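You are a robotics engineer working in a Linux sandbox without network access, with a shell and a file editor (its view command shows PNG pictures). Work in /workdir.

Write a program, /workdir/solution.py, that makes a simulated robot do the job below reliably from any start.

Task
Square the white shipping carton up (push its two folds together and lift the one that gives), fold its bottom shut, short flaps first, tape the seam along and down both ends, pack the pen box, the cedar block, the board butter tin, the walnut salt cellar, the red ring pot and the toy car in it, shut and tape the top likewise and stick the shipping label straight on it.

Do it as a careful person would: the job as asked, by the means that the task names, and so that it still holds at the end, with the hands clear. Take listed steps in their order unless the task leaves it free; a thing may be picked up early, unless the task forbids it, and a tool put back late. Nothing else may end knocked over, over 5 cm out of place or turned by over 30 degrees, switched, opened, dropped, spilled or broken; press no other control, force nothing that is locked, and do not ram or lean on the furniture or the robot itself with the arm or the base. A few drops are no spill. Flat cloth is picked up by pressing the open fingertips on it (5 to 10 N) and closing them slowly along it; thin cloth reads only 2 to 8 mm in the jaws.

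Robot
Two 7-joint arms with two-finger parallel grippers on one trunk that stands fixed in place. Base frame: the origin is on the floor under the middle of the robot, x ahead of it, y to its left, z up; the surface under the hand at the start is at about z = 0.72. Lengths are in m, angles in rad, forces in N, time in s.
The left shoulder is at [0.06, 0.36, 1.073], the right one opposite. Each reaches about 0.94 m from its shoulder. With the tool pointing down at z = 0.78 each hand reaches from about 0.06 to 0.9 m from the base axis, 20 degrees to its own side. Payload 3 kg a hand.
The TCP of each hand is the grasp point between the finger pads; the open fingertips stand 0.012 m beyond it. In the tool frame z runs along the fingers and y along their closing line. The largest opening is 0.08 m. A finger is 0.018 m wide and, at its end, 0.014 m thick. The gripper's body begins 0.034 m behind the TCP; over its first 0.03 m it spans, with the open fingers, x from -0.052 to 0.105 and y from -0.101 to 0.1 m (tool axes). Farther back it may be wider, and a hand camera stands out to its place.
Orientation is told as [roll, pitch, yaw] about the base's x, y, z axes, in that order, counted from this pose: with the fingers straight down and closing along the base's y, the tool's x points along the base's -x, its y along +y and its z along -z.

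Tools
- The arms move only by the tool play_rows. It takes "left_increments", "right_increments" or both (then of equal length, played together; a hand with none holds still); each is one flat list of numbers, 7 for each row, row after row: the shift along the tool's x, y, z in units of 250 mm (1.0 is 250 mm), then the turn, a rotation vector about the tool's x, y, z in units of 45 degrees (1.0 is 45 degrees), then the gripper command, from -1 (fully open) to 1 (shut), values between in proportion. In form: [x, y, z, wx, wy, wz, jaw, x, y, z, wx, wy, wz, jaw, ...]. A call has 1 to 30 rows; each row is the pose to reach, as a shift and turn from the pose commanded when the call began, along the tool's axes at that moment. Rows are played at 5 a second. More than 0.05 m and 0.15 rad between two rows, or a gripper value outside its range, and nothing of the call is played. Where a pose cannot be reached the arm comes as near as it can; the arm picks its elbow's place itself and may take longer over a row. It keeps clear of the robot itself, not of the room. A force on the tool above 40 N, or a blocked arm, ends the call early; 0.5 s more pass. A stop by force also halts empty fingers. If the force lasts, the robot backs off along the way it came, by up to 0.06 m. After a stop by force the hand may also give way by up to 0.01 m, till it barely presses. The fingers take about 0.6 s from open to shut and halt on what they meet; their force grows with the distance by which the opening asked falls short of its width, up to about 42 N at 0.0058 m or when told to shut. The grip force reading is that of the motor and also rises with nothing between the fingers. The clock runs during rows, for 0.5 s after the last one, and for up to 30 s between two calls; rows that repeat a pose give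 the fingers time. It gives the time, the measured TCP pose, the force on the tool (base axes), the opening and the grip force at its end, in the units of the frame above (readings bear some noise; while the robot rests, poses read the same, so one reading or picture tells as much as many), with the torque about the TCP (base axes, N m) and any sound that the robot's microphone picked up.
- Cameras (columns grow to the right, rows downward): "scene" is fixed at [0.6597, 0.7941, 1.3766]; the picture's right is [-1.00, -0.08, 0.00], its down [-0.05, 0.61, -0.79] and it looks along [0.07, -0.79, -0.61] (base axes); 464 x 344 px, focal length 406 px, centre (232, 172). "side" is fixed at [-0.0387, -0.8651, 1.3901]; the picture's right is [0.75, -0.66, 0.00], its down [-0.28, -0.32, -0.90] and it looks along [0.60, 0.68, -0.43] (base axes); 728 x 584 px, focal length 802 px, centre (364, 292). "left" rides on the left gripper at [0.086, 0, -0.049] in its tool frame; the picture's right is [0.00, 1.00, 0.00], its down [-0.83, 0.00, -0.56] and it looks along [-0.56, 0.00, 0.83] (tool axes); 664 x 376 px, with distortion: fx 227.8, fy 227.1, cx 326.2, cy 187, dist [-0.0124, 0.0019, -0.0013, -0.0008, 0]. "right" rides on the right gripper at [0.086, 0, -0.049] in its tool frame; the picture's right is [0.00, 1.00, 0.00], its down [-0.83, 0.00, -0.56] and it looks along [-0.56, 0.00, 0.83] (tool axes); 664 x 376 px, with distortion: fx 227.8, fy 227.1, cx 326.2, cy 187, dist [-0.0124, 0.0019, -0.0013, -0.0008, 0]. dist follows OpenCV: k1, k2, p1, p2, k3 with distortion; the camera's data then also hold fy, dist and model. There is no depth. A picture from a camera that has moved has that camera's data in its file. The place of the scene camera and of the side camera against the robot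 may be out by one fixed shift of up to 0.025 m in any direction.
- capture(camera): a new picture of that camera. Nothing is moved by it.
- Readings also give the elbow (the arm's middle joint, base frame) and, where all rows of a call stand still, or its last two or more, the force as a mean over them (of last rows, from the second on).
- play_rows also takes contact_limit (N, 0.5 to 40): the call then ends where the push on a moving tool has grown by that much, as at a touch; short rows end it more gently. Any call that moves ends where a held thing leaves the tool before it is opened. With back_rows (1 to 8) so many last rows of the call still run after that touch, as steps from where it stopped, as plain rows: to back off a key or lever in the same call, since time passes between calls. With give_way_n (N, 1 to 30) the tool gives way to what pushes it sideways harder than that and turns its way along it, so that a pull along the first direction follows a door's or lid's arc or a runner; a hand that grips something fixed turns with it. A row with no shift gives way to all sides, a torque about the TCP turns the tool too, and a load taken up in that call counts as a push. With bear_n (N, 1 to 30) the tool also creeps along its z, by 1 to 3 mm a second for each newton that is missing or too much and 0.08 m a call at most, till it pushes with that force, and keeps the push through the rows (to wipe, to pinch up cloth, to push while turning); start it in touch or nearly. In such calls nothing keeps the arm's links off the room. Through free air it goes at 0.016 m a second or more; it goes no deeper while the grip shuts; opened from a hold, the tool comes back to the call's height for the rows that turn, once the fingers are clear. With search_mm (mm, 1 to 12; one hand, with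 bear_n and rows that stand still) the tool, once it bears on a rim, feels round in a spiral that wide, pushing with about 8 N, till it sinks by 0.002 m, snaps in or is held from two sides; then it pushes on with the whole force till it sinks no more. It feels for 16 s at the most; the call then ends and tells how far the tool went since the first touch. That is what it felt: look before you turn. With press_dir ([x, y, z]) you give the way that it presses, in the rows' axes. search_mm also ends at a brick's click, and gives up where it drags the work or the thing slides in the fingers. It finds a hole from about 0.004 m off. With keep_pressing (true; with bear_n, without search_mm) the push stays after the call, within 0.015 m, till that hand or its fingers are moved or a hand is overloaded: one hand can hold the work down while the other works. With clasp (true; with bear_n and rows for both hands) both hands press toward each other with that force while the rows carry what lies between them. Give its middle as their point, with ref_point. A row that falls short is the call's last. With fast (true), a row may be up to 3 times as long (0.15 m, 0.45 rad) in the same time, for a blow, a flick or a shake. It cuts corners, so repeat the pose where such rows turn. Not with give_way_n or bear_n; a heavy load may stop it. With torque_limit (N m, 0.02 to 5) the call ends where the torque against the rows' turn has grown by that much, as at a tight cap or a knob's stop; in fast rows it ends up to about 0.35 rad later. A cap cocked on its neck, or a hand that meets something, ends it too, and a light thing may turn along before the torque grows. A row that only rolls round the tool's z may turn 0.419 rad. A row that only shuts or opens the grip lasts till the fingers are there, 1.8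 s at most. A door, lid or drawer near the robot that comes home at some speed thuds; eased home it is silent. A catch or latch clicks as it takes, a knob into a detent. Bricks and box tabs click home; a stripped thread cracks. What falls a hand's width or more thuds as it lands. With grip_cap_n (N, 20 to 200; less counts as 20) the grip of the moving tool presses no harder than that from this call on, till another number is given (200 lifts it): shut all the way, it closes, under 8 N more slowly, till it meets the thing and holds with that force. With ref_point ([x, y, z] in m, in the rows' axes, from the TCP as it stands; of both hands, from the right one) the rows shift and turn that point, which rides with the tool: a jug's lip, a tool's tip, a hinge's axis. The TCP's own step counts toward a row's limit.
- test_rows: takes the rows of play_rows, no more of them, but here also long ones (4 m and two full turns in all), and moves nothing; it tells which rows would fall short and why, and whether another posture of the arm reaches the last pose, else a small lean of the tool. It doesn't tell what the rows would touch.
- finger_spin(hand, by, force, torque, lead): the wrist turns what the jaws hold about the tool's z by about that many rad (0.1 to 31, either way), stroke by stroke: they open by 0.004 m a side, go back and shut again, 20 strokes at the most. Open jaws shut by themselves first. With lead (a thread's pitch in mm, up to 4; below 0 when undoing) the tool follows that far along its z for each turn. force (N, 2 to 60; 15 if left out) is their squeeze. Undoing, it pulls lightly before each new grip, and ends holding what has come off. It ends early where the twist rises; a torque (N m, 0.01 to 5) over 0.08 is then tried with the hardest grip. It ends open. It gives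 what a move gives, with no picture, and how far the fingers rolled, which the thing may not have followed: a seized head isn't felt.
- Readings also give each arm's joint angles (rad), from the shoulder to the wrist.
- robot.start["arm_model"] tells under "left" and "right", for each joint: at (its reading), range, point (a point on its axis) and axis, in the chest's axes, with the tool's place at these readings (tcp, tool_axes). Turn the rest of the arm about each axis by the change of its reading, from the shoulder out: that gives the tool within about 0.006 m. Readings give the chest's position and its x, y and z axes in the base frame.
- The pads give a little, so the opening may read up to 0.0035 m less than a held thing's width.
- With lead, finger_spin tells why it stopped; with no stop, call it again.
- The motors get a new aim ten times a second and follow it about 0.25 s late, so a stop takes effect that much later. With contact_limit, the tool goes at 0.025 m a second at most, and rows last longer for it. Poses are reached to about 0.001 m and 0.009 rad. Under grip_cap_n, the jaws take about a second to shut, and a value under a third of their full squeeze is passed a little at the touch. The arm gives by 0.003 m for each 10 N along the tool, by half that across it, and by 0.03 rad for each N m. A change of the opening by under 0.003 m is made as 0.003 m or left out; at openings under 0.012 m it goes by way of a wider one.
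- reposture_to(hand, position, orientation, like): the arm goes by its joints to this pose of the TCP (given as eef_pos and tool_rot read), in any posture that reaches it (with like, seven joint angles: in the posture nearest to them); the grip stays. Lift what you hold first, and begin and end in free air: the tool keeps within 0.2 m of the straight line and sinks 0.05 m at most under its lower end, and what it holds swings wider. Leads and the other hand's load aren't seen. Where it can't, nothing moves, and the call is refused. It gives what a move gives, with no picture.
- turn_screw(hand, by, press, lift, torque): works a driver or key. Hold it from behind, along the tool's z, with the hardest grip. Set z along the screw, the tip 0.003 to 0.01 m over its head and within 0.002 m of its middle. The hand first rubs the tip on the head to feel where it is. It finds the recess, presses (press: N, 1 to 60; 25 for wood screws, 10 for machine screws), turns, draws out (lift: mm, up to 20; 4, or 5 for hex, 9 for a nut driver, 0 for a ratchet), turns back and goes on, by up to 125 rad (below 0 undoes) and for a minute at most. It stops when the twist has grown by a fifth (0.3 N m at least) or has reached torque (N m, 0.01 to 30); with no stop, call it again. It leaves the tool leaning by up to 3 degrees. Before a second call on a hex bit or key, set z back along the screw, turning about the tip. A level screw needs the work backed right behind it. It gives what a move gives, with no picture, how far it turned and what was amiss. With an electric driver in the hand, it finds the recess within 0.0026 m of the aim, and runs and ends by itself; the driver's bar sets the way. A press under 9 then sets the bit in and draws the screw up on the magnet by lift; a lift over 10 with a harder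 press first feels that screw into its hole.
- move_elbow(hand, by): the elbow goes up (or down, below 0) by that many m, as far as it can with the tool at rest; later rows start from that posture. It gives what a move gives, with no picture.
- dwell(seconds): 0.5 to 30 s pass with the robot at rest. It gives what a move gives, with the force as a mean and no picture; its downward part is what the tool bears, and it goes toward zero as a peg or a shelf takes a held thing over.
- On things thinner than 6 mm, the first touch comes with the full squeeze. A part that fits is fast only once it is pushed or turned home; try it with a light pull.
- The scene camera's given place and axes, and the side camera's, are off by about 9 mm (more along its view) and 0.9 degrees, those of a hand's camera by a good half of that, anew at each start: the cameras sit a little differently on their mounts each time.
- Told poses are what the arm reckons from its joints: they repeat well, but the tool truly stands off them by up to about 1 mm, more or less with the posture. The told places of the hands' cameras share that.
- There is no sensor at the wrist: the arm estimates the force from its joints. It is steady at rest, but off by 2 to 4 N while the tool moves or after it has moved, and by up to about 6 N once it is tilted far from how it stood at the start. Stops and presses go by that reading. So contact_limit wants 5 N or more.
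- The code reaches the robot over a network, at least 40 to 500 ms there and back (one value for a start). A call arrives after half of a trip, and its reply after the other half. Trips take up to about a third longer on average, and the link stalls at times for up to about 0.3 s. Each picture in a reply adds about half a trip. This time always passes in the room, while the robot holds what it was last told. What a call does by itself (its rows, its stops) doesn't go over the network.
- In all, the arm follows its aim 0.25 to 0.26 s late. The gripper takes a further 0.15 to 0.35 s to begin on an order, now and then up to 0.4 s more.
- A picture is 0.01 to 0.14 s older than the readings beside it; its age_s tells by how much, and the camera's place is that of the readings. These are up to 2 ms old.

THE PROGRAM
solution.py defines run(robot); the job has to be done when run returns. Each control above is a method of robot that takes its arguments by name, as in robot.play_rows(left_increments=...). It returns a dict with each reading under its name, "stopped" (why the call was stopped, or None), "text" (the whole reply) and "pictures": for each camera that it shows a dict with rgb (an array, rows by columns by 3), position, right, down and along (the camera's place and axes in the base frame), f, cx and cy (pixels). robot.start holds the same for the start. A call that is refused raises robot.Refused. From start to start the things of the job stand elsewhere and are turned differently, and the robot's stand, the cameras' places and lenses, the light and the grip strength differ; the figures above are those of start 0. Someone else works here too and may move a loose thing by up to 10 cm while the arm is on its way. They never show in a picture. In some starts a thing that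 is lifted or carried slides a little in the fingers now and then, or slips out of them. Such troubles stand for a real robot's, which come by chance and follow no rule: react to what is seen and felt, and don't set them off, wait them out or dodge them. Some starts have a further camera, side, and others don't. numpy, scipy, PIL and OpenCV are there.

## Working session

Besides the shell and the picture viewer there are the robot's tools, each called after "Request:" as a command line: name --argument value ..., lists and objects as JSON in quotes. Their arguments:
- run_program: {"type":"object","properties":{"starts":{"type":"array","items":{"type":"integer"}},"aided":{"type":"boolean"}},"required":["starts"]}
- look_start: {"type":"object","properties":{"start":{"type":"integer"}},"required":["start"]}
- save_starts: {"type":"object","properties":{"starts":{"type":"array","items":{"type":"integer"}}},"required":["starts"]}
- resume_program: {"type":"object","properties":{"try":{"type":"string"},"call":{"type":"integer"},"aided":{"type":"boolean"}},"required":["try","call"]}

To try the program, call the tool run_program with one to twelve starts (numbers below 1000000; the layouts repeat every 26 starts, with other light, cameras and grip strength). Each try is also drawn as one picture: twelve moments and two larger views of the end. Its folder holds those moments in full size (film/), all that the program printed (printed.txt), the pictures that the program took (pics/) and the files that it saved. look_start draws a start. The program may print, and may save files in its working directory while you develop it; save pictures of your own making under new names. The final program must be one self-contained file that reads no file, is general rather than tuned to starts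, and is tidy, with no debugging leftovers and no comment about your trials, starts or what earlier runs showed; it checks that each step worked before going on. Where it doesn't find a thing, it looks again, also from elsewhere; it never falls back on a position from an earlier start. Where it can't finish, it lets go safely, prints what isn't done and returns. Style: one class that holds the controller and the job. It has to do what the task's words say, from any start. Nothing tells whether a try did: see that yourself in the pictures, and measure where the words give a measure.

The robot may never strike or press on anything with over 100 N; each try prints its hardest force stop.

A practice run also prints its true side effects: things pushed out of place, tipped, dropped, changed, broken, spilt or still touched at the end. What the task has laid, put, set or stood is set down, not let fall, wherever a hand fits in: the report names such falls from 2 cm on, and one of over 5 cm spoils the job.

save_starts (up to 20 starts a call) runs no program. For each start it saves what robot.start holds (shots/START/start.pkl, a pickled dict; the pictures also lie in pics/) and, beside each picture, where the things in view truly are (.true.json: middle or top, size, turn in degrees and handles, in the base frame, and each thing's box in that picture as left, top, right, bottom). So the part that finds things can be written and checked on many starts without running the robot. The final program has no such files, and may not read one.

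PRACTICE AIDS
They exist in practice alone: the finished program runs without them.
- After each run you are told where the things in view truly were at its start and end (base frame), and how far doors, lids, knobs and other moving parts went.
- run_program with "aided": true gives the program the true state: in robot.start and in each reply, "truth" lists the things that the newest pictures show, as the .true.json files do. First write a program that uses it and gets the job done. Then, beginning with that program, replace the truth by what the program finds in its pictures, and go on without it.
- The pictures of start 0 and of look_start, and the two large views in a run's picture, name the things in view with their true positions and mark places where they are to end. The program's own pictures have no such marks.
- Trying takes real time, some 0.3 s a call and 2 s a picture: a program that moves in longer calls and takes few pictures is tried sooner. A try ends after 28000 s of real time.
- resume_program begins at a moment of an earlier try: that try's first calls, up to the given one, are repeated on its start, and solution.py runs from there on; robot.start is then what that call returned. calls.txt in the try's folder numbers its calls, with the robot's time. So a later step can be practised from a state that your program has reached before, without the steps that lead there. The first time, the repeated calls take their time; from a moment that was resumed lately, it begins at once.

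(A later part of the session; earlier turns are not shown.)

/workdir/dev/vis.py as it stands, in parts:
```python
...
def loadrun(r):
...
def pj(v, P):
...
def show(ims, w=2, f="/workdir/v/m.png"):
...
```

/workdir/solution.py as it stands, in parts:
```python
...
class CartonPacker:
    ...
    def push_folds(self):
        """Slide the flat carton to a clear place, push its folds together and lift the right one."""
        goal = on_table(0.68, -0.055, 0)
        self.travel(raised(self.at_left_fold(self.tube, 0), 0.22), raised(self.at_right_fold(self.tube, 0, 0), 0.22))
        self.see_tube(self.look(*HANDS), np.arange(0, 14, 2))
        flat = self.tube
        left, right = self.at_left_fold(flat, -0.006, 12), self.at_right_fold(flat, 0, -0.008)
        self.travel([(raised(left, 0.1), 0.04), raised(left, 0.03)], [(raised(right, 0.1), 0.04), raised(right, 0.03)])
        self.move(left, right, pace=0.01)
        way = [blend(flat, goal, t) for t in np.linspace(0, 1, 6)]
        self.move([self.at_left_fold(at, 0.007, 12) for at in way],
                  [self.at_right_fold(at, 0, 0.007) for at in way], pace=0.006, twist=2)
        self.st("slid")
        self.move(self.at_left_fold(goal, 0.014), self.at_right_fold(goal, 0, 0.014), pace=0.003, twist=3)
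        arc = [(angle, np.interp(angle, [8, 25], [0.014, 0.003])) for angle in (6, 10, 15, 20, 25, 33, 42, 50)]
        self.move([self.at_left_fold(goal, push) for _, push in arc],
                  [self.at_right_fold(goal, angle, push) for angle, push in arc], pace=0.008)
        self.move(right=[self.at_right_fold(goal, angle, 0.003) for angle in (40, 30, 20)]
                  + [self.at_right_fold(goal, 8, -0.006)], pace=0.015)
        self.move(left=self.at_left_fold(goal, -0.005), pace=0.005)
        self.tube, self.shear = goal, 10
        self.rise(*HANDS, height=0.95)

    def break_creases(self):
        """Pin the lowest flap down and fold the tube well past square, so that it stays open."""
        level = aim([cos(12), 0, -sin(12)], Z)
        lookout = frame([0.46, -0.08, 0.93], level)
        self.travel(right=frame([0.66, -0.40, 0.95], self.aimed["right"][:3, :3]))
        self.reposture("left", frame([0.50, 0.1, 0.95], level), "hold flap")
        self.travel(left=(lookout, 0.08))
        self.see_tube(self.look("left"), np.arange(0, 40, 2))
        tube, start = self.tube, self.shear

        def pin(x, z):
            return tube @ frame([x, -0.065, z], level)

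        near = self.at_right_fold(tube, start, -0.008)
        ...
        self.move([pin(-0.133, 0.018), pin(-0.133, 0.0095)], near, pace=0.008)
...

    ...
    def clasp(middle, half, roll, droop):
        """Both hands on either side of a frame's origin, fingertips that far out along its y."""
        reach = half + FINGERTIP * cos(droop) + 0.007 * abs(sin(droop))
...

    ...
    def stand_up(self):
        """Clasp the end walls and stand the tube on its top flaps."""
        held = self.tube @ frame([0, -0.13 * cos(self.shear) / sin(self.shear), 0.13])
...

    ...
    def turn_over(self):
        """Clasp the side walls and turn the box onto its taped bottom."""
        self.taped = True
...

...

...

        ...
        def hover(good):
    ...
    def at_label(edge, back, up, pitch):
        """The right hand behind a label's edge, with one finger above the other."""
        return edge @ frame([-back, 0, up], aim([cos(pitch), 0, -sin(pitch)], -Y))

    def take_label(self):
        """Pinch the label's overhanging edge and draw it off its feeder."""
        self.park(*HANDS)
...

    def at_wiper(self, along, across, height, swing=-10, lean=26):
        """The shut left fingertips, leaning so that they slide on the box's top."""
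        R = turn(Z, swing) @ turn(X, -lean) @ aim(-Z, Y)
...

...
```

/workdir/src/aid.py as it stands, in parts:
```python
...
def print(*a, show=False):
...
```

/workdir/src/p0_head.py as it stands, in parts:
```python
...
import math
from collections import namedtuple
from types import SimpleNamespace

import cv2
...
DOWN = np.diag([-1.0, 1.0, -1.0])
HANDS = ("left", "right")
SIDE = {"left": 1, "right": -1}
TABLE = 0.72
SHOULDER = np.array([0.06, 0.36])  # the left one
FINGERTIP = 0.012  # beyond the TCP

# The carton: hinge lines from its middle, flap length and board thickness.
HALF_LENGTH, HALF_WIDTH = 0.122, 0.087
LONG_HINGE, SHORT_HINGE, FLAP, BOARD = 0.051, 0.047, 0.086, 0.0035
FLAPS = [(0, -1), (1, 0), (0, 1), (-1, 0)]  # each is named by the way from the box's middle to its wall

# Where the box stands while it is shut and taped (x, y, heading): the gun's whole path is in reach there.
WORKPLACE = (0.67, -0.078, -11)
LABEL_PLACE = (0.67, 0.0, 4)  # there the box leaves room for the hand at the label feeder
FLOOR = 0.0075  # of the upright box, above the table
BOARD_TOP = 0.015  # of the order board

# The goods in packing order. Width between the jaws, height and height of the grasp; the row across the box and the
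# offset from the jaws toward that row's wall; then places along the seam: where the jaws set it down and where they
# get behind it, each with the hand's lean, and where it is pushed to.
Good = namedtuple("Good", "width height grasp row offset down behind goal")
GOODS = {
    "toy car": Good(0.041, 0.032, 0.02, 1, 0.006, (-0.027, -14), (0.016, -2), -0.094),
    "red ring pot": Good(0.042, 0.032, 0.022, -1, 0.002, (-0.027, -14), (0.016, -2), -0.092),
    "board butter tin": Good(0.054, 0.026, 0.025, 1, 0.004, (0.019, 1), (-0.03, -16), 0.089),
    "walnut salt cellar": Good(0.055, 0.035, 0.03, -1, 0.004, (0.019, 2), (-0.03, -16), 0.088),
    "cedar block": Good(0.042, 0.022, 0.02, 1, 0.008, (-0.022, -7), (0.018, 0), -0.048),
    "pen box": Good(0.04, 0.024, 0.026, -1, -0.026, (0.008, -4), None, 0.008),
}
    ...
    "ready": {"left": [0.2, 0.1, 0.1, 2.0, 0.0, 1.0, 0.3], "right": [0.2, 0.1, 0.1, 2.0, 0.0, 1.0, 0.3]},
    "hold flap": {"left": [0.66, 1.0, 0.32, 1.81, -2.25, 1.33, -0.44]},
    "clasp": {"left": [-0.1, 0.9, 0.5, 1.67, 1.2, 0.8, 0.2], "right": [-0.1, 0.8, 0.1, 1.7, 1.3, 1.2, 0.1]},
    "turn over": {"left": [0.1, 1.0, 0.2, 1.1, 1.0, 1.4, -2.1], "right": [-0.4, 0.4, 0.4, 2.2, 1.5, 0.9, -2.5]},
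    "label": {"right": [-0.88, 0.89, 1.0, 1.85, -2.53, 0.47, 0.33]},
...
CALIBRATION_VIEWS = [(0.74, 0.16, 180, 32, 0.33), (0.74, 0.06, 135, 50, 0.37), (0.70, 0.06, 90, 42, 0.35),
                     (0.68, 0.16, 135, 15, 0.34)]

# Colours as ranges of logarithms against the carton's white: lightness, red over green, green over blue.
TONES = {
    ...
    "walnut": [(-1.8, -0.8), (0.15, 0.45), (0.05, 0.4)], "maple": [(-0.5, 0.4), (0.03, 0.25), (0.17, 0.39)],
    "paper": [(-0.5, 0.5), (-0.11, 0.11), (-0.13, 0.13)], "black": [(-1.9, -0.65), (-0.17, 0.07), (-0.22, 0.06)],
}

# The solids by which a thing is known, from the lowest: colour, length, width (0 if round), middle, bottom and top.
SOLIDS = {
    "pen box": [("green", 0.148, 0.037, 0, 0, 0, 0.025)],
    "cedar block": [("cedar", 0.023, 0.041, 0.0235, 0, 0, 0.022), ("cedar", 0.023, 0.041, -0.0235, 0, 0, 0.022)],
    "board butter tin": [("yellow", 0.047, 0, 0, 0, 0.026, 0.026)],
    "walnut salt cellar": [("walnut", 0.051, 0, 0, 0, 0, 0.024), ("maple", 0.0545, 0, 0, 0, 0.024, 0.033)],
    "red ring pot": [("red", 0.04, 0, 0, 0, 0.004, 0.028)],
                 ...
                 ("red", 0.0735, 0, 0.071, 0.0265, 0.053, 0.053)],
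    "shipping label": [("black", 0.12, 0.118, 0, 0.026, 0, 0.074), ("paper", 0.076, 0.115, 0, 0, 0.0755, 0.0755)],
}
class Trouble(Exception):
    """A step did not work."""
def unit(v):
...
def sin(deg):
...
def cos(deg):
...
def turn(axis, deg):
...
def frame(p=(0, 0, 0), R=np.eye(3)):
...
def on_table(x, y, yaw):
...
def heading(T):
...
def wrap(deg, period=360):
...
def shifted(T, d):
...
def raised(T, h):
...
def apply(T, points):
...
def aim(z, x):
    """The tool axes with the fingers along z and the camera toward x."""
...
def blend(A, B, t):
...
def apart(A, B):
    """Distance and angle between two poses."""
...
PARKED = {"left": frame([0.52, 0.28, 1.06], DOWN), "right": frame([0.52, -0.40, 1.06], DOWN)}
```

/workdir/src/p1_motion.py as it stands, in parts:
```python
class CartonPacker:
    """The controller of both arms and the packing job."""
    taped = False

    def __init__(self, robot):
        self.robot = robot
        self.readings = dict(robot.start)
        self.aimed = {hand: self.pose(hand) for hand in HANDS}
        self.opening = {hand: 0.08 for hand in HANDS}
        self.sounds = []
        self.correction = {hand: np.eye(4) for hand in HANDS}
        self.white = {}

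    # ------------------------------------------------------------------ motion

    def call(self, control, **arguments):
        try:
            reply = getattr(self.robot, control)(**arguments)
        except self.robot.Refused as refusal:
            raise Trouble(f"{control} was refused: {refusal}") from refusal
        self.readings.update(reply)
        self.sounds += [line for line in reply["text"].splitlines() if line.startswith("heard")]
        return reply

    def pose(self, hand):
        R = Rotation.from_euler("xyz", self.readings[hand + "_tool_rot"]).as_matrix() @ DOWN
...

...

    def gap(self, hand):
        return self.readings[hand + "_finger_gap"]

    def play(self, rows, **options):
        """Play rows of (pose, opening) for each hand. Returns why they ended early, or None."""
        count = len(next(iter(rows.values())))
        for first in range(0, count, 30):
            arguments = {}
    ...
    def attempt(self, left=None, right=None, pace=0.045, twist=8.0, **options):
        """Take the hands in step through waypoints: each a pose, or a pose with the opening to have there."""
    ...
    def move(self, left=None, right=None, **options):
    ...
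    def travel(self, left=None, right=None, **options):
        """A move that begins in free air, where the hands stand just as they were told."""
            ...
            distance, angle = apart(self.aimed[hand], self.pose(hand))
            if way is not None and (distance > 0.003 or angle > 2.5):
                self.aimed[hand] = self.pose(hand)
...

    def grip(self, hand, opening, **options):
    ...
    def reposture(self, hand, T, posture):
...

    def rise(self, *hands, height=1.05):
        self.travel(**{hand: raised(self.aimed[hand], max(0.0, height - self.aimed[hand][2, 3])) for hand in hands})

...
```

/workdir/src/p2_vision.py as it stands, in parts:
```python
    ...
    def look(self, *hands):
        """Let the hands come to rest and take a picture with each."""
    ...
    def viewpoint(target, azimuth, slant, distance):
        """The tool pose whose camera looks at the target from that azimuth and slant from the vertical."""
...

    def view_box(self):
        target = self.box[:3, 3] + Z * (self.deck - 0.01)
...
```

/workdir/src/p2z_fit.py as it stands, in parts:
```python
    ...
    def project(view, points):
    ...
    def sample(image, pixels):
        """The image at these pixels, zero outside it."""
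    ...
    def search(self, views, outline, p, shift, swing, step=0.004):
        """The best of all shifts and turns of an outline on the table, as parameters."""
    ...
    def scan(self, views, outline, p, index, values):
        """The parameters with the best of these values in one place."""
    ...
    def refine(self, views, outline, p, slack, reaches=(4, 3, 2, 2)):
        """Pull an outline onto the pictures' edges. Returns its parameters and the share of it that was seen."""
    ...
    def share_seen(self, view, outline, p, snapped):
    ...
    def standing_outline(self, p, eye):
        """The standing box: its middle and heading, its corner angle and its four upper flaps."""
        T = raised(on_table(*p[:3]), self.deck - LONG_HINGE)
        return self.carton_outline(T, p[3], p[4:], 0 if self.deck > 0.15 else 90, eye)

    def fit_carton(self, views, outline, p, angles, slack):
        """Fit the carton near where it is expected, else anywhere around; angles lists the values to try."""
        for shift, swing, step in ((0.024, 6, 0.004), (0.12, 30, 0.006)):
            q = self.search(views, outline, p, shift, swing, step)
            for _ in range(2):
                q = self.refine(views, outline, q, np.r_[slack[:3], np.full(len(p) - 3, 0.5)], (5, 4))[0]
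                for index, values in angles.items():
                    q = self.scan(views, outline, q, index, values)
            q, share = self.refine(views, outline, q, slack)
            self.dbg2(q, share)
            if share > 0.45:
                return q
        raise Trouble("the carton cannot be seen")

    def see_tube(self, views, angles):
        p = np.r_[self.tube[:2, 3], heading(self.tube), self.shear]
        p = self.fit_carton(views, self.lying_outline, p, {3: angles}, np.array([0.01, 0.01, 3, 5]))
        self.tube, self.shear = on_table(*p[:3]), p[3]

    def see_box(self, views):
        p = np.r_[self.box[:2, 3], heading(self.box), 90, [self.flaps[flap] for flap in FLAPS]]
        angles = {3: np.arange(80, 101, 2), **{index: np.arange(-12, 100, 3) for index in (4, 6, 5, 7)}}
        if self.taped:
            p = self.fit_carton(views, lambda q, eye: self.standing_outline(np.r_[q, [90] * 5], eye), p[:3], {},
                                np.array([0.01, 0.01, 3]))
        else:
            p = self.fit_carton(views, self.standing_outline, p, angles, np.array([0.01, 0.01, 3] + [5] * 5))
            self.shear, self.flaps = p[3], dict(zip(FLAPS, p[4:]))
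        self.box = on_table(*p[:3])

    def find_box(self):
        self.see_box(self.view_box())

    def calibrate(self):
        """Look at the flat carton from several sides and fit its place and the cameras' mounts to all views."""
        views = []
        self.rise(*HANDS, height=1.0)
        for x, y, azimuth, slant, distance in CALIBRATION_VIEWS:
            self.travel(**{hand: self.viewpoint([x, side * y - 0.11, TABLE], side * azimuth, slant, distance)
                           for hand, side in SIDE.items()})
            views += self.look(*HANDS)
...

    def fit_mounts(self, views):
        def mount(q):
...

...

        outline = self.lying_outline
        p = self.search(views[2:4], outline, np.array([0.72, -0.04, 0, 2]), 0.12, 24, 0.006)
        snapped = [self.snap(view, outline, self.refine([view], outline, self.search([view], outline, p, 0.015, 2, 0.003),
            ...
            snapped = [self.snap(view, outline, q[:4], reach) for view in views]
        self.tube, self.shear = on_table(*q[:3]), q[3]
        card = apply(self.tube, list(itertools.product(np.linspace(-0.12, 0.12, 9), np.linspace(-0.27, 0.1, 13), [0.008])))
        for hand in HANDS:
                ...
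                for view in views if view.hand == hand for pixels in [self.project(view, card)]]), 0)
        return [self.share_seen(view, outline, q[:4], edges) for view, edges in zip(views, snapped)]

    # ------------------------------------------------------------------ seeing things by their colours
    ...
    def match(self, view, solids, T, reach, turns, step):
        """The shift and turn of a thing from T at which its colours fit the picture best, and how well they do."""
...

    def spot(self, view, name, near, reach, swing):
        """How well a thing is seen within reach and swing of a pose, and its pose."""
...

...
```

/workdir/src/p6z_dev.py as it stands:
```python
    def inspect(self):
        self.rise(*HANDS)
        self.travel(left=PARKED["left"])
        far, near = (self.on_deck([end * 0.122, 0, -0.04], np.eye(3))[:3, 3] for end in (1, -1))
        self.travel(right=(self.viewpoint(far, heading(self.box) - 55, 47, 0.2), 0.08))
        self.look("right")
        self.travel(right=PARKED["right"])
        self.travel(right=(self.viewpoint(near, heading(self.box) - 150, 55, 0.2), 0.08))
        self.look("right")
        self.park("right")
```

```bash
cd /workdir && cat > dev/ground.py <<'EOF'
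from vis import *
ims=[]
for s in (0,2,3,5,6,9,10):
    job, out = loadrun(f"057_start{s}")
    pk=[o for o in out if o["step"]=="pack" and o["view"].hand=="left"]
    v=pk[1]["view"]
    def tone(P):
        t=job.sample(v.tones,job.project(v,np.array(P)))-job.white["left"]; return np.percentile(t,[5,50,95],axis=0).round(2).T.tolist()
    f=lambda L:" ".join("/".join(f"{x:.2f}" for x in r) for r in L)
    print(s,"board",f(tone([[x,y,.735] for x in np.linspace(.63,.9,30) for y in (.14,.312)])),"| table",f(tone([[x,y,.72] for x in np.linspace(.6,.85,30) for y in (.10,.07)])))
    if out[-1]["step"]=="stick_label":
        for o in out[-2:]:
            st=o["state"]; a,b=np.meshgrid(np.arange(-.1,.1,.001),np.arange(.09,-.02,-.001))
            uv=pj(o["view"],apply(st["box"],np.dstack([a,b,a*0+st["deck"]+.002]))).astype(np.float32)
            ims.append(cv2.resize(cv2.remap(o["view"].rgb,uv[...,0],uv[...,1],cv2.INTER_CUBIC),None,fx=1.5,fy=1.5)*1.3)
show(ims,4)
EOF
cd dev && python3 ground.py
```

```text
0 board -4.89/-2.98/-0.21 -0.03/-0.03/0.39 -0.07/0.02/0.41 | table -4.89/-4.89/-4.89 -0.03/-0.03/-0.03 -0.07/-0.07/-0.07
2 board -4.85/-2.98/-0.20 -0.04/-0.04/0.26 -0.11/-0.01/0.61 | table -4.85/-4.85/-4.85 -0.04/-0.04/-0.04 -0.11/-0.11/-0.11
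3 board -4.84/-2.92/-0.33 -0.09/-0.06/0.52 -0.13/-0.08/0.35 | table -4.84/-4.84/-4.84 -0.09/-0.09/-0.09 -0.13/-0.13/-0.13
5 board -4.92/-2.98/-0.23 -0.10/-0.05/0.60 -0.16/-0.09/0.37 | table -4.92/-4.92/-4.92 -0.10/-0.10/-0.10 -0.16/-0.16/-0.16
6 board -4.88/-2.94/-0.25 -0.06/-0.04/0.23 -0.13/-0.09/0.35 | table -4.88/-4.88/-4.88 -0.06/-0.06/-0.06 -0.13/-0.13/-0.13
9 board -4.75/-2.99/-0.29 -0.10/-0.10/0.24 -0.16/-0.02/0.42 | table -4.75/-4.75/-4.75 -0.10/-0.10/-0.10 -0.16/-0.16/-0.16
10 board -4.96/-2.99/-0.24 -0.01/-0.00/0.20 -0.10/0.03/0.37 | table -4.96/-4.96/-4.96 -0.01/-0.01/-0.01 -0.10/-0.10/-0.10
```

View /workdir/v/m.png

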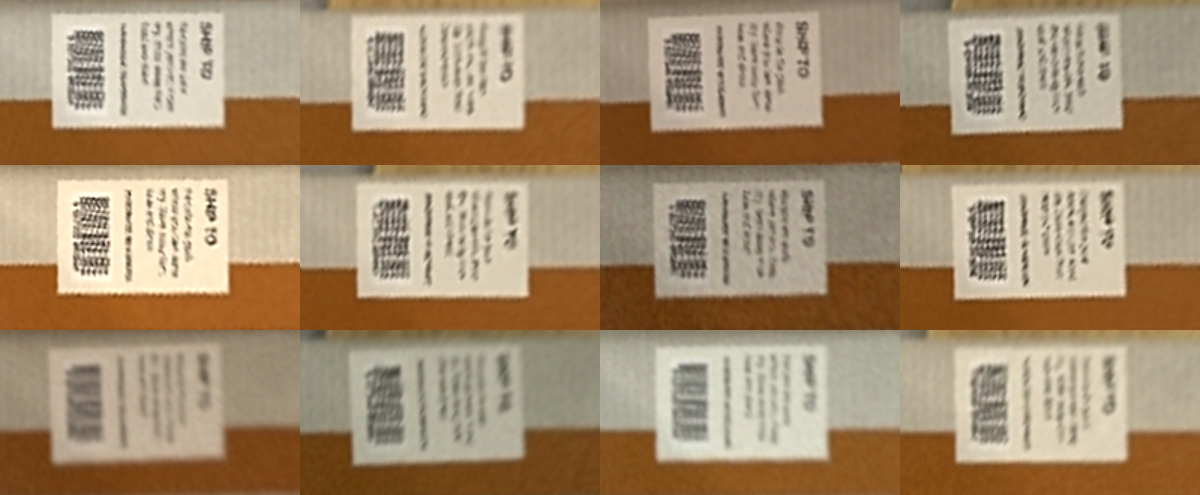

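```bash
cd /workdir && cat > dev/ground.py <<'EOF'
from vis import *
ims=[]
for s in (0,2,3,5,6,9,10):
    job, out = loadrun(f"057_start{s}")
    pk=[o for o in out if o["step"]=="pack" and o["view"].hand=="left" and o["tool"]["left"][2,3]<.9]
    def tone(P):
        t=np.concatenate([(job.sample(v.tones,px)-job.white["left"])[job.sample(v.clear,px)>.99] for o in pk[-2:] for v in [o["view"]] for px in [job.project(v,np.array(P))]]); return np.percentile(t,[3,50,97],axis=0).round(2).T.tolist()
    f=lambda L:" ".join("/".join(f"{x:.2f}" for x in r) for r in L)
    print(s,"board",f(tone([[x,y,.735] for x in np.linspace(.63,.75,30) for y in np.linspace(.145,.305,10)])),"| table",f(tone([[x,y,.72] for x in np.linspace(.6,.95,30) for y in (.11,.09,.34,.36)])))
    ims+= [pk[0]["view"].rgb[::1,100:560]] if s in (0,3,6) else []
    ims+= [pk[-1]["view"].rgb[::1,100:560]] if s in (0,3,6) else []
show(ims,3)
EOF
cd dev && python3 ground.py
```

```text
0 board -0.87/-0.21/-0.06 0.04/0.16/0.46 0.11/0.32/0.38 | table -0.79/-0.25/-0.12 -0.03/-0.01/0.03 -0.05/-0.03/0.04
2 board -0.57/-0.23/-0.14 0.12/0.15/0.19 0.25/0.29/0.37 | table -0.88/-0.47/-0.26 -0.03/-0.01/0.02 -0.06/-0.03/0.03
3 board -0.55/-0.20/-0.09 0.00/0.15/0.19 -0.01/0.30/0.35 | table -1.18/-0.36/-0.22 -0.21/-0.01/0.16 -0.06/-0.02/0.32
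5 board -0.58/-0.31/-0.18 -0.02/0.14/0.19 -0.04/0.31/0.38 | table -0.72/-0.48/-0.20 -0.04/-0.01/0.04 -0.05/-0.01/0.14
6 board -0.54/-0.27/-0.17 0.10/0.14/0.19 0.25/0.30/0.37 | table -1.53/-0.46/-0.31 -0.31/-0.01/0.15 -0.07/-0.02/0.35
9 board -0.54/-0.28/-0.18 0.13/0.15/0.19 0.25/0.29/0.37 | table -0.91/-0.43/-0.19 -0.04/-0.01/0.04 -0.07/-0.03/0.04
10 board -0.53/-0.27/-0.18 0.12/0.14/0.19 0.27/0.30/0.38 | table -1.01/-0.43/-0.21 -0.03/-0.01/0.03 -0.05/-0.02/0.05
```

View /workdir/v/m.png

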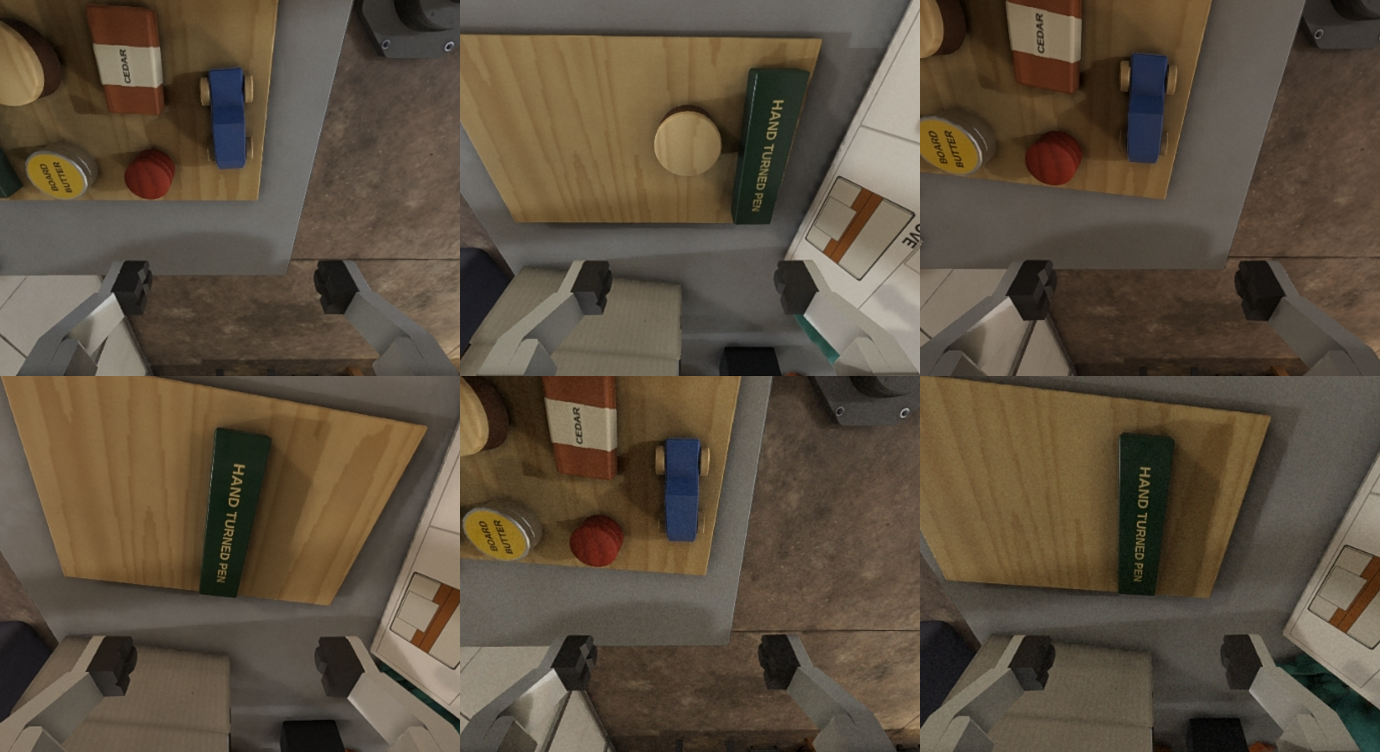

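```bash
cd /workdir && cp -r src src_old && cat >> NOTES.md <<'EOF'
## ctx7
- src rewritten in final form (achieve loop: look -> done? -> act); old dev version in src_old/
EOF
python3 - <<'EOF'
import re
p='/workdir/src/p0_head.py'; s=open(p).read()
s=s.replace('''from collections import namedtuple
''','''from collections import namedtuple
from functools import partial
''')
s=s.replace('''FINGERTIP = 0.012  # beyond the TCP
''','''FINGERTIP = 0.012  # beyond the TCP
TRIES = 5  # for each step of the job
''')
s=s.replace('''# Where the box stands while''','''BOTTOM_UP, UPRIGHT = 2 * LONG_HINGE + FLAP - 0.001, 2 * LONG_HINGE + BOARD / 2  # heights of its upper hinges

# Where the box stands while''').replace('''to its wall

BOTTOM_UP''','''to its wall
BOTTOM_UP''')
s=s.replace('''# The goods in packing order. Width between the jaws, height and height of the grasp; the row across the box and the
# offset from the jaws toward that row's wall; then places along the seam: where the jaws set it down and where they
# get behind it, each with the hand's lean, and where it is pushed to.
Good = namedtuple("Good", "width height grasp row offset down behind goal")''','''# The goods in packing order. Width, width where the jaws hold it, height and height of the grasp; the row across the
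# box and the offset from the jaws toward that row's wall; then places along the seam: where the jaws set it down and
# where they get behind it, each with the hand's lean, and where it is pushed to.
Good = namedtuple("Good", "width waist height grasp row offset down behind goal")''')
for a,b in (("Good(0.041, ","Good(0.041, 0.026, "),("Good(0.042, 0.032","Good(0.042, 0.041, 0.032"),("Good(0.054, ","Good(0.054, 0.053, "),("Good(0.055, ","Good(0.055, 0.054, "),("Good(0.042, 0.022","Good(0.042, 0.042, 0.022"),("Good(0.04, ","Good(0.04, 0.039, ")):
    assert a in s; s=s.replace(a,b)
s=s.replace('''                     (0.68, 0.16, 135, 15, 0.34)]
''','''                     (0.68, 0.16, 135, 15, 0.34)]
CARTON_VIEWS = [(122, 48, 0.38), (100, 42, 0.36), (135, 52, 0.43)]  # azimuth, slant, distance
''')
s=s.replace('''"black": [(-1.9, -0.65), (-0.17, 0.07), (-0.22, 0.06)],
''','''"black": [(-1.9, -0.65), (-0.17, 0.07), (-0.22, 0.06)],
    "board": [(-1.2, 0.3), (0.07, 0.24), (0.19, 0.45)], "table": [(-1.4, 0.4), (-0.08, 0.07), (-0.12, 0.12)],
''')
s=s[:s.index('class CartonPacker')]+'''class CartonPacker:
    """The controller of both arms and the packing job."""

    def __init__(self, robot):
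        self.robot = robot
        self.readings = dict(robot.start)
        self.aimed = {hand: self.pose(hand) for hand in HANDS}
        self.opening = dict.fromkeys(HANDS, 0.08)
        self.sounds = ""
        self.correction = {}  # of each hand camera's mount
        self.white = {}  # the carton's colour in each camera
        self.views = None  # the pictures of the carton, as long as nothing has been done to it since
        self.tube = None  # the lowest wall of the lying carton
        self.shear = 0  # the angle between its walls
        self.box = None  # the standing carton
        self.deck = BOTTOM_UP
        self.flaps = dict.fromkeys(FLAPS, 0)  # how far the upper flaps lean in
        self.strips = 0  # of tape on the upper seam
        self.roller = None  # the tape gun's, in the right tool's frame
        self.gun_rest = None  # the grasp at which the gun was picked up
        self.packed = set()
        self.unload = None  # puts back what a hand holds
        self.tries = 0  # that the present step has had

'''
open(p,'w').write(s)

p='/workdir/src/p1_motion.py'; s=open(p).read()
s=s.replace('''        self.sounds += [line for line in reply["text"].splitlines() if line.startswith("heard")]
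''','''        self.sounds += "".join(line for line in reply["text"].splitlines() if line.startswith("heard"))
''')
s=s.replace('''    def gap(self, hand):
        return self.readings[hand + "_finger_gap"]
''','''    def gap(self, hand):
        return self.readings[hand + "_finger_gap"]

    def give(self, hand, point=(0, 0, 0)):
        """How far a point that rides with the tool is pushed from where it was told to go."""
        return apply(self.pose(hand), point) - apply(self.aimed[hand], point)
''')
s=s.replace("(distance > 0.003 or angle > 2.5)","(distance > 0.0025 or angle > 2.5)")
s=s[:s.index('    def rise(self')]+'''    def lifted(self, hand, height=1.05):
        return raised(self.aimed[hand], max(0.0, height - self.aimed[hand][2, 3]))

    def rise(self, *hands, height=1.05):
        self.travel(**{hand: self.lifted(hand, height) for hand in hands})

    def park(self, *hands):
        """Straight up, then out of the other hand's way with open jaws."""
        self.travel(**{hand: [self.lifted(hand), (PARKED[hand], 0.08)] for hand in hands})

    def reset(self, *hands):
        """Park the hands with their arms in the usual posture."""
        for hand in hands:
            stop = self.attempt(**{hand: self.lifted(hand)})
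            if self.aimed[hand][2, 3] < 0.98:
                raise Trouble(stop)
            self.reposture(hand, PARKED[hand], "ready")

    def put_down(self, hand, rest):
        """Set what the hand holds down at this grasp, unless it is gone. Returns whether it was still there."""
        held = self.grip(hand, 0) > 0.008
        if held:
            self.move(**{hand: [self.lifted(hand, rest[2, 3] + 0.22), raised(rest, 0.22), raised(rest, 0.025)]}, pace=0.03)
            self.attempt(**{hand: rest}, pace=0.004, contact_limit=10)
            self.grip(hand, self.gap(hand) + 0.024)
            self.attempt(**{hand: raised(self.aimed[hand], 0.05)}, pace=0.012)
        self.unload = None
        return held

    def let_go(self):
        """Put back what the hands hold, back them off along their fingers and park them."""
        if self.unload:
            self.unload()
        self.attempt(**{hand: [(self.aimed[hand], min(0.08, self.gap(hand) + 0.01))] * 4
                        + [self.aimed[hand] @ frame(-0.03 * Z)] for hand in HANDS}, pace=0.01)
        self.reset(*HANDS)

'''
open(p,'w').write(s)

p='/workdir/src/p2_vision.py'; s=open(p).read()
s=s[:s.index('    def view_box')]
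open(p,'w').write(s)

p='/workdir/src/p2z_fit.py'; s=open(p).read()
s=s.replace("0 if self.deck > 0.15 else 90","0 if self.deck == BOTTOM_UP else 90")
a=s.index('    def fit_carton'); b=s.index('    def fit_mounts')
s=s[:a]+'''    def fit_carton(self, views, outline, p, angles, slack):
        """Fit the carton near where it is expected, else anywhere around; angles lists the values to try."""
        for shift, swing, step in ((0.024, 6, 0.004), (0.12, 46, 0.006)):
            q = self.search(views, outline, p, shift, swing, step)
            for _ in range(2):
                q = self.refine(views, outline, q, np.r_[slack[:3], np.full(len(p) - 3, 0.5)], (5, 4))[0]
                for index, values in angles.items():
                    q = self.scan(views, outline, q, index, values)
            q, share = self.refine(views, outline, q, slack)
            if share > 0.5:
                return q
        raise Trouble("the carton cannot be seen")

    def see_tube(self, views):
        p = np.r_[self.tube[:2, 3], heading(self.tube), self.shear]
        p = self.fit_carton(views, self.lying_outline, p, {3: np.arange(0, 110, 2)}, np.array([0.01, 0.01, 3, 5]))
        self.tube, self.shear = on_table(*p[:3]), p[3]

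    def see_box(self, views):
        p = np.r_[self.box[:2, 3], heading(self.box), 90, [self.flaps[flap] for flap in FLAPS]]
        slack = np.array([0.01, 0.01, 3] + [5] * 5)
        if self.strips:
            p = self.fit_carton(views, lambda q, eye: self.standing_outline(np.r_[q, [90] * 5], eye), p[:3], {}, slack[:3])
        else:
            angles = {3: np.arange(80, 101, 2), **{index: np.arange(-12, 100, 3) for index in (4, 6, 5, 7)}}
            p = self.fit_carton(views, self.standing_outline, p, angles, slack)
            self.flaps = dict(zip(FLAPS, p[4:]))
        self.box = on_table(*p[:3])

    def find_carton(self):
        """Look at the carton with both hands' cameras, if need be from other places. Returns the views."""
        if self.tube is None:
            return self.calibrate()
        if self.box is None:
            see, target = self.see_tube, apply(self.tube, [0, -0.085 * cos(self.shear), 0.14 * sin(self.shear)])
        else:
            see, target = self.see_box, apply(self.box, (self.deck - 0.01) * Z)
        for azimuth, slant, distance in CARTON_VIEWS:
            self.rise(*HANDS)
            self.travel(**{hand: (self.viewpoint(target, side * azimuth, slant, distance), 0.08)
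                           for hand, side in SIDE.items()})
            views = self.look(*HANDS)
            with suppress(Trouble):
                see(views)
                return views
        raise Trouble("the carton cannot be found")

    def calibrate(self):
        """Look at the flat carton from several sides and fit its place and the cameras' mounts to all views."""
        self.correction, views = {hand: np.eye(4) for hand in HANDS}, []
        self.rise(*HANDS, height=1.0)
        for x, y, azimuth, slant, distance in CALIBRATION_VIEWS:
            self.travel(**{hand: self.viewpoint([x, side * y - 0.11, TABLE], side * azimuth, slant,
                                                distance + 0.015 * self.tries) for hand, side in SIDE.items()})
            views += self.look(*HANDS)
        self.fit_mounts(views)
        return views

'''+s[b:]
s=s.replace("np.array([0.72, -0.04, 0, 2]), 0.12, 24, 0.006)","np.array([0.72, -0.04, 0, 2]), 0.12 + 0.02 * self.tries, 24 + 6 * self.tries,\n                        0.006)")
s=s.replace('''        self.tube, self.shear = on_table(*q[:3]), q[3]
''','''        if min(self.share_seen(view, outline, q[:4], edges) for view, edges in zip(views, snapped)) < 0.65:
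            raise Trouble("the flat carton cannot be seen")
        self.tube, self.shear = on_table(*q[:3]), q[3]
''')
s=s.replace('''        return [self.share_seen(view, outline, q[:4], edges) for view, edges in zip(views, snapped)]
''','')
a=s.index('    def spot(')
s=s[:a]+'''    def coverage(self, view, colour, points):
        """The share of these points that has that colour, over the last axis of points."""
        pixels = self.project(view, points)
        likeness = self.likeness(self.sample(view.tones, pixels) - self.white[view.hand], colour)
        return np.mean(likeness * self.sample(view.clear, pixels), -1)

    def spot(self, view, name, near, reach):
        """How well a thing is seen within reach of a pose, and its pose."""
        solids = SOLIDS[name]
        turnable = any(width or u for _, _, width, u, *_ in solids)
        T = self.match(view, solids, near, reach, np.arange(0, 360, 10) if turnable else [0], 0.003)[1]
        if name in GOODS:
            ring = apply(T, [(GOODS[name].width / 2 + 0.015) * turn(Z, angle) @ X for angle in range(0, 360, 6)])
            T[2, 3] = TABLE + BOARD_TOP * (self.coverage(view, "board", ring) > self.coverage(view, "table", ring))
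        T = self.match(view, solids, T, 0.02, np.arange(-8, 9, 4) if turnable else [0], 0.0015)[1]
        return self.match(view, solids, T, 0.004, np.arange(-3, 3.1, 0.75) if turnable else [0], 0.0007)

    def sight(self, hand, name, lookouts):
        """Look for a thing from one lookout after the other; each is a tool pose with the middle of what it covers."""
        best = (0.3, None)
        for lookout, area in lookouts:
            self.rise(hand, height=0.97)
            self.travel(**{hand: (lookout, 0.08)})
            best = max(best, self.spot(self.look(hand)[0], name, area, 0.24), key=lambda found: found[0])
            if best[0] > 0.55:
                break
        if best[1] is None:
            raise Trouble(f"the {name} cannot be found")
        return best[1]

    def home_in(self, hand, name, T, hover):
        """Look at a thing from its hover pose till two looks agree."""
        for _ in range(3):
            self.travel(**{hand: [raised(hover(T), max(0.0, self.aimed[hand][2, 3] - hover(T)[2, 3])), hover(T)]})
            before = T
            score, T = self.spot(self.look(hand)[0], name, before, 0.06)
            if score < 0.3:
                break
            if np.linalg.norm(T[:2, 3] - before[:2, 3]) < 0.012:
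                return T
        raise Trouble(f"the {name} is not where it was seen")

'''
open(p,'w').write(s)
p='/workdir/src/p0_head.py'; s=open(p).read()
s=s.replace("from functools import partial\n","from contextlib import suppress\nfrom functools import partial\n")
open(p,'w').write(s)
EOF
rm src/p6z_dev.py
cat > src/p3_job.py <<'EOF'
    # ------------------------------------------------------------------ squaring the carton up

    @staticmethod
    def at_left_fold(flat, push, lean=0.0):
        return flat @ frame([0, 0.129 - push, 0.0135], turn(X, lean) @ aim(-Z, Y))

    @staticmethod
    def at_right_fold(flat, angle, push):
        y = -0.129 - 0.17 * cos(angle) - BOARD * min(1, 1.2 * sin(angle)) + push
        z = max(0.0135, 0.0045 + 0.17 * sin(angle) - np.interp(angle, [80, 100], [0, 0.004]))
        return flat @ frame([0, y, z], aim(-Z, Y))

    def push_folds(self):
        """Slide the flat carton to a clear place, push its folds together and lift the right one."""
        goal = on_table(0.68, -0.055, 0)
        self.travel(raised(self.at_left_fold(self.tube, 0), 0.22), raised(self.at_right_fold(self.tube, 0, 0), 0.22))
        self.see_tube(self.look(*HANDS))
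        flat = self.tube
        left, right = self.at_left_fold(flat, -0.006, 12), self.at_right_fold(flat, 0, -0.008)
        self.travel([(raised(left, 0.1), 0.04), raised(left, 0.03)], [(raised(right, 0.1), 0.04), raised(right, 0.03)])
        self.move(left, right, contact_limit=12)
        way = [blend(flat, goal, t) for t in np.linspace(0, 1, 6)]
        self.move([self.at_left_fold(at, 0.007, 12) for at in way],
                  [self.at_right_fold(at, 0, 0.007) for at in way], pace=0.006, twist=2)
        self.tube = goal
        if (self.give("left") - self.give("right"))[1] < 0.004:
            raise Trouble("the folds are not between the hands")
        self.move(self.at_left_fold(goal, 0.014), self.at_right_fold(goal, 0, 0.014), pace=0.003, twist=3)
        arc = [(angle, np.interp(angle, [8, 25], [0.014, 0.003])) for angle in (6, 10, 15, 20, 25, 33, 42, 50)]
        self.move([self.at_left_fold(goal, push) for _, push in arc],
                  [self.at_right_fold(goal, angle, push) for angle, push in arc], pace=0.008)
        self.move(right=[self.at_right_fold(goal, angle, 0.003) for angle in (40, 30, 20)]
                  + [self.at_right_fold(goal, 8, -0.006)], pace=0.015)
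        self.move(left=self.at_left_fold(goal, -0.005), pace=0.005)
        self.shear = 10

    def break_creases(self):
        """Pin the lowest flap down and fold the tube well past square, so that it stays open."""
        tube, start, level = self.tube, self.shear, aim([cos(12), 0, -sin(12)], Z)

        def pin(x, z):
            return tube @ frame([x, -0.065, z], level)

        self.travel(right=PARKED["right"])
        self.reposture("left", frame([0.50, 0.1, 0.95], level), "hold flap")
        near = self.at_right_fold(tube, start, -0.008)
        self.travel([(pin(-0.21, 0.21), 0), pin(-0.19, 0.1), pin(-0.17, 0.018)],
                    [(raised(near, 0.22), 0.04), raised(near, 0.15), raised(near, 0.03)])
        self.move([pin(-0.133, 0.018), pin(-0.133, 0.0095)], near, pace=0.008)
        self.move(right=[self.at_right_fold(tube, angle, 0.002) for angle in np.linspace(start, 134, 32)], pace=0.02)
        self.move(right=[self.at_right_fold(tube, angle, 0.002) for angle in np.linspace(134, 75, 12)]
                  + [self.at_right_fold(tube, 55, -0.005)], pace=0.03)
        self.shear = 74
        self.move([pin(-0.133, 0.025), pin(-0.2, 0.04)], raised(self.aimed["right"], 0.05), pace=0.02)
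        self.travel([pin(-0.22, 0.21), frame([0.46, 0.14, 1.0], level)], [self.lifted("right"), PARKED["right"]])
        self.reset("left")

    def clasp(self, middle, half, roll, droop):
        """Both hands on either side of a frame's origin, fingertips that far out along its y."""
        reach = half + FINGERTIP * cos(droop) + 0.007 * abs(sin(droop))
        return {hand: middle @ frame(side * reach * Y, turn(Y, roll) @ aim(-side * Y, Z) @ turn(Y, -droop))
                for hand, side in SIDE.items()}

    def close_clasp(self, poses):
        self.move(**poses, pace=0.005)
        if sum(self.give(hand) @ poses[hand][:3, 2] for hand in HANDS) > -0.004:
            raise Trouble("the carton is not between the hands")

    def move_clasped(self, stations, **options):
        self.move(**{hand: [station[hand] for station in stations] for hand in HANDS}, **options)

    def stand_up(self):
        """Clasp the end walls and stand the tube on its top flaps."""
        held = self.tube @ frame([0, -0.13 * cos(self.shear) / sin(self.shear), 0.13])
        self.park(*HANDS)
        for hand in HANDS:
            self.reposture(hand, self.clasp(shifted(held, [-0.04, 0, 0.12]), 0.19, -35, 13)[hand], "clasp")
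        self.travel(**{hand: (T, 0.05) for hand, T in self.clasp(held, 0.15, -35, 13).items()})
        self.close_clasp(self.clasp(held, 0.118, -35, 13))
        x, y = WORKPLACE[:2]
        stations = [self.clasp(raised(held, 0.06), 0.118, -35, 13)]
        stations += [self.clasp(frame([x + 0.043 * sin(a), y, 0.9 + 0.043 * cos(a)]), 0.118, a - 35, 13)
                     for a in range(0, 91, 10)]
        self.move_clasped(stations, pace=0.02, twist=6)
        self.box = on_table(x, y, -90)
        down = frame([x + 0.043, y, TABLE + 0.136])
        self.move(**self.clasp(down, 0.118, 55, 13), pace=0.008)
        self.move(**self.clasp(down, 0.15, 55, 13), pace=0.01)
        self.travel(**self.clasp(raised(down, 0.2), 0.2, 0, 30))
        self.reset(*HANDS)

    # ------------------------------------------------------------------ moving the box

    def stands_at(self, place):
        distance, angle = apart(self.box, on_table(*place))
        return distance < 0.015 and angle < 4

    def place_box(self, place):
        (self.drag_box if abs(self.flaps[0, -1]) < 15 else self.slide_box)(on_table(*place))

    def drag_box(self, goal):
        """Pinch the open box's right flap and lead the box over the table."""
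        pinch = frame([0, 0.068 * sin(self.flaps[0, -1]) - HALF_WIDTH, self.deck + 0.068], aim(-Z, -X))
        self.park("left")
        self.travel(right=[self.lifted("right"), (raised(self.box @ pinch, 0.075), 0.04)])
        self.move(right=self.box @ pinch, contact_limit=10)
        self.grip("right", 0, grip_cap_n=20)
        self.move(right=[blend(self.box, goal, t) @ pinch for t in np.linspace(0, 1, 9)], pace=0.015, twist=4.5)
        self.box = goal
        self.grip("right", 0.04)

    def slide_box(self, goal):
        """Clasp the side walls and slide the box over the table."""
        def held(box, half, lift=0.0):
            return self.clasp(raised(box, min(self.deck - 0.022, 0.14) + lift), half, 0, 13)

        self.park(*HANDS)
        for hand in HANDS:
            self.reposture(hand, held(self.box, 0.16, 0.2)[hand], "clasp")
        self.travel(**{hand: (T, 0.07) for hand, T in held(self.box, 0.115).items()})
        self.close_clasp(held(self.box, 0.084))
        self.move_clasped([held(blend(self.box, goal, t), 0.084) for t in np.linspace(0, 1, 5)], pace=0.01, twist=3)
        self.box = goal
        self.move(**held(goal, 0.115), pace=0.01)
        self.travel(**held(goal, 0.16, 0.2))
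        self.reset(*HANDS)

    def turn_over(self):
        """Clasp the side walls and turn the box onto its taped bottom."""
        def held(box, height, roll, half=0.084):
            return self.clasp(raised(box, height), half, roll, 13 * cos(roll))

        if not self.stands_at(WORKPLACE):
            return self.place_box(WORKPLACE)
        goal = on_table(*WORKPLACE)
        self.park(*HANDS)
        for hand in HANDS:
            self.reposture(hand, held(self.box, 0.28, -180, 0.15)[hand], "turn over")
        self.travel(**{hand: (T, 0.07) for hand, T in held(self.box, 0.115, -180, 0.11).items()})
        self.close_clasp(held(self.box, 0.115, -180))
        self.move_clasped([held(self.box, 0.19, roll) for roll in range(-180, 1, 10)], pace=0.02, twist=6)
        self.box, self.deck, self.flaps, self.strips = goal, UPRIGHT, dict.fromkeys(FLAPS, 0), 0
        self.move_clasped([held(goal, 0.19, 0), held(goal, 0.088, 0)], pace=0.015)
        self.move(**held(goal, 0.079, 0), pace=0.003)
        self.move(**held(goal, 0.079, 0, 0.12), pace=0.01)
        self.travel(**held(goal, 0.28, 0, 0.16))
        self.reset(*HANDS)

EOF
sed -i 's/^    def clasp(self, middle/    @staticmethod\n    def clasp(middle/' src/p3_job.py
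cat > src/p4_job.py <<'EOF'
    # ------------------------------------------------------------------ flaps

    def on_deck(self, p, R=np.eye(3)):
        """A pose given in the box's axes, from the middle of its upper opening."""
        return self.box @ frame(np.asarray(p) + self.deck * Z, R)

    def midway(self):
        """Where the middle between the long flaps' edges lies across the box."""
        return np.clip(FLAP * (sin(self.flaps[0, -1]) - sin(self.flaps[0, 1])) / 2, -0.003, 0.003)

    def at_short_flap(self, end, angle, press=0.004):
        """The shut fingertips ride on a short flap without sliding: on its edge, and past level on their corner."""
        inward = -end * X
        along, outward = inward * sin(angle) + Z * cos(angle), Z * sin(angle) - inward * cos(angle)
        if angle <= 90:
            tip = FLAP * along - 0.005 * inward - np.interp(angle, [40, 70], [press, 0]) * along
        else:
            tip = (FLAP - 0.019) * along + 0.014 * inward
        hinge = [end * HALF_LENGTH, 0.026 + self.midway(), SHORT_HINGE - LONG_HINGE]
        return self.on_deck(hinge + tip + 0.002 * outward * sin(angle) + FINGERTIP * Z, aim(-Z, -Y))

    def fold_short_flap(self, end):
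        """Fold a short flap well into the box, so that it springs back only part of the way."""
        start = self.flaps[end, 0]
        first = self.at_short_flap(end, start)
        over = TABLE + self.deck + FLAP + 0.045
        self.park("left")
        self.travel(right=[(raised(first, over - first[2, 3]), 0), raised(first, 0.012)])
        self.grip("right", 0)
        self.move(right=first, pace=0.005)
        self.move(right=[self.at_short_flap(end, angle) for angle in np.linspace(start, 125, 26)], contact_limit=16)
        self.flaps[end, 0] = 65
        self.move(right=[self.at_short_flap(end, angle, 0) for angle in np.linspace(125, 65, 7)], pace=0.03)

    def at_long_flap(self, side, angle, press=0.004):
        """The fingertips on the edge of a long flap, leaning in from its side."""
        inward = -side * Y
        along, outward = inward * sin(angle) + Z * cos(angle), Z * sin(angle) - inward * cos(angle)
        R = turn(X, -side * 30) @ aim(-Z, side * Y)
        tip = side * HALF_WIDTH * Y + (FLAP - np.interp(angle, [45, 80], [press, 0])) * along + 0.002 * outward
        if angle >= 60:
            tip -= 0.008 * (along + R[:, 0])
        return self.on_deck(tip - FINGERTIP * R[:, 2], R)

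    def long_arc(self, side, start, end, press=0.004):
        return [self.at_long_flap(side, angle, press) for angle in np.linspace(start, end, int(abs(end - start) / 5) + 2)]

    def fold_right_flap(self):
        """The left hand keeps the short flaps down until the right long flap covers them."""
        holder = self.on_deck([0, 0.044, 0.009], aim(-Z, Y))
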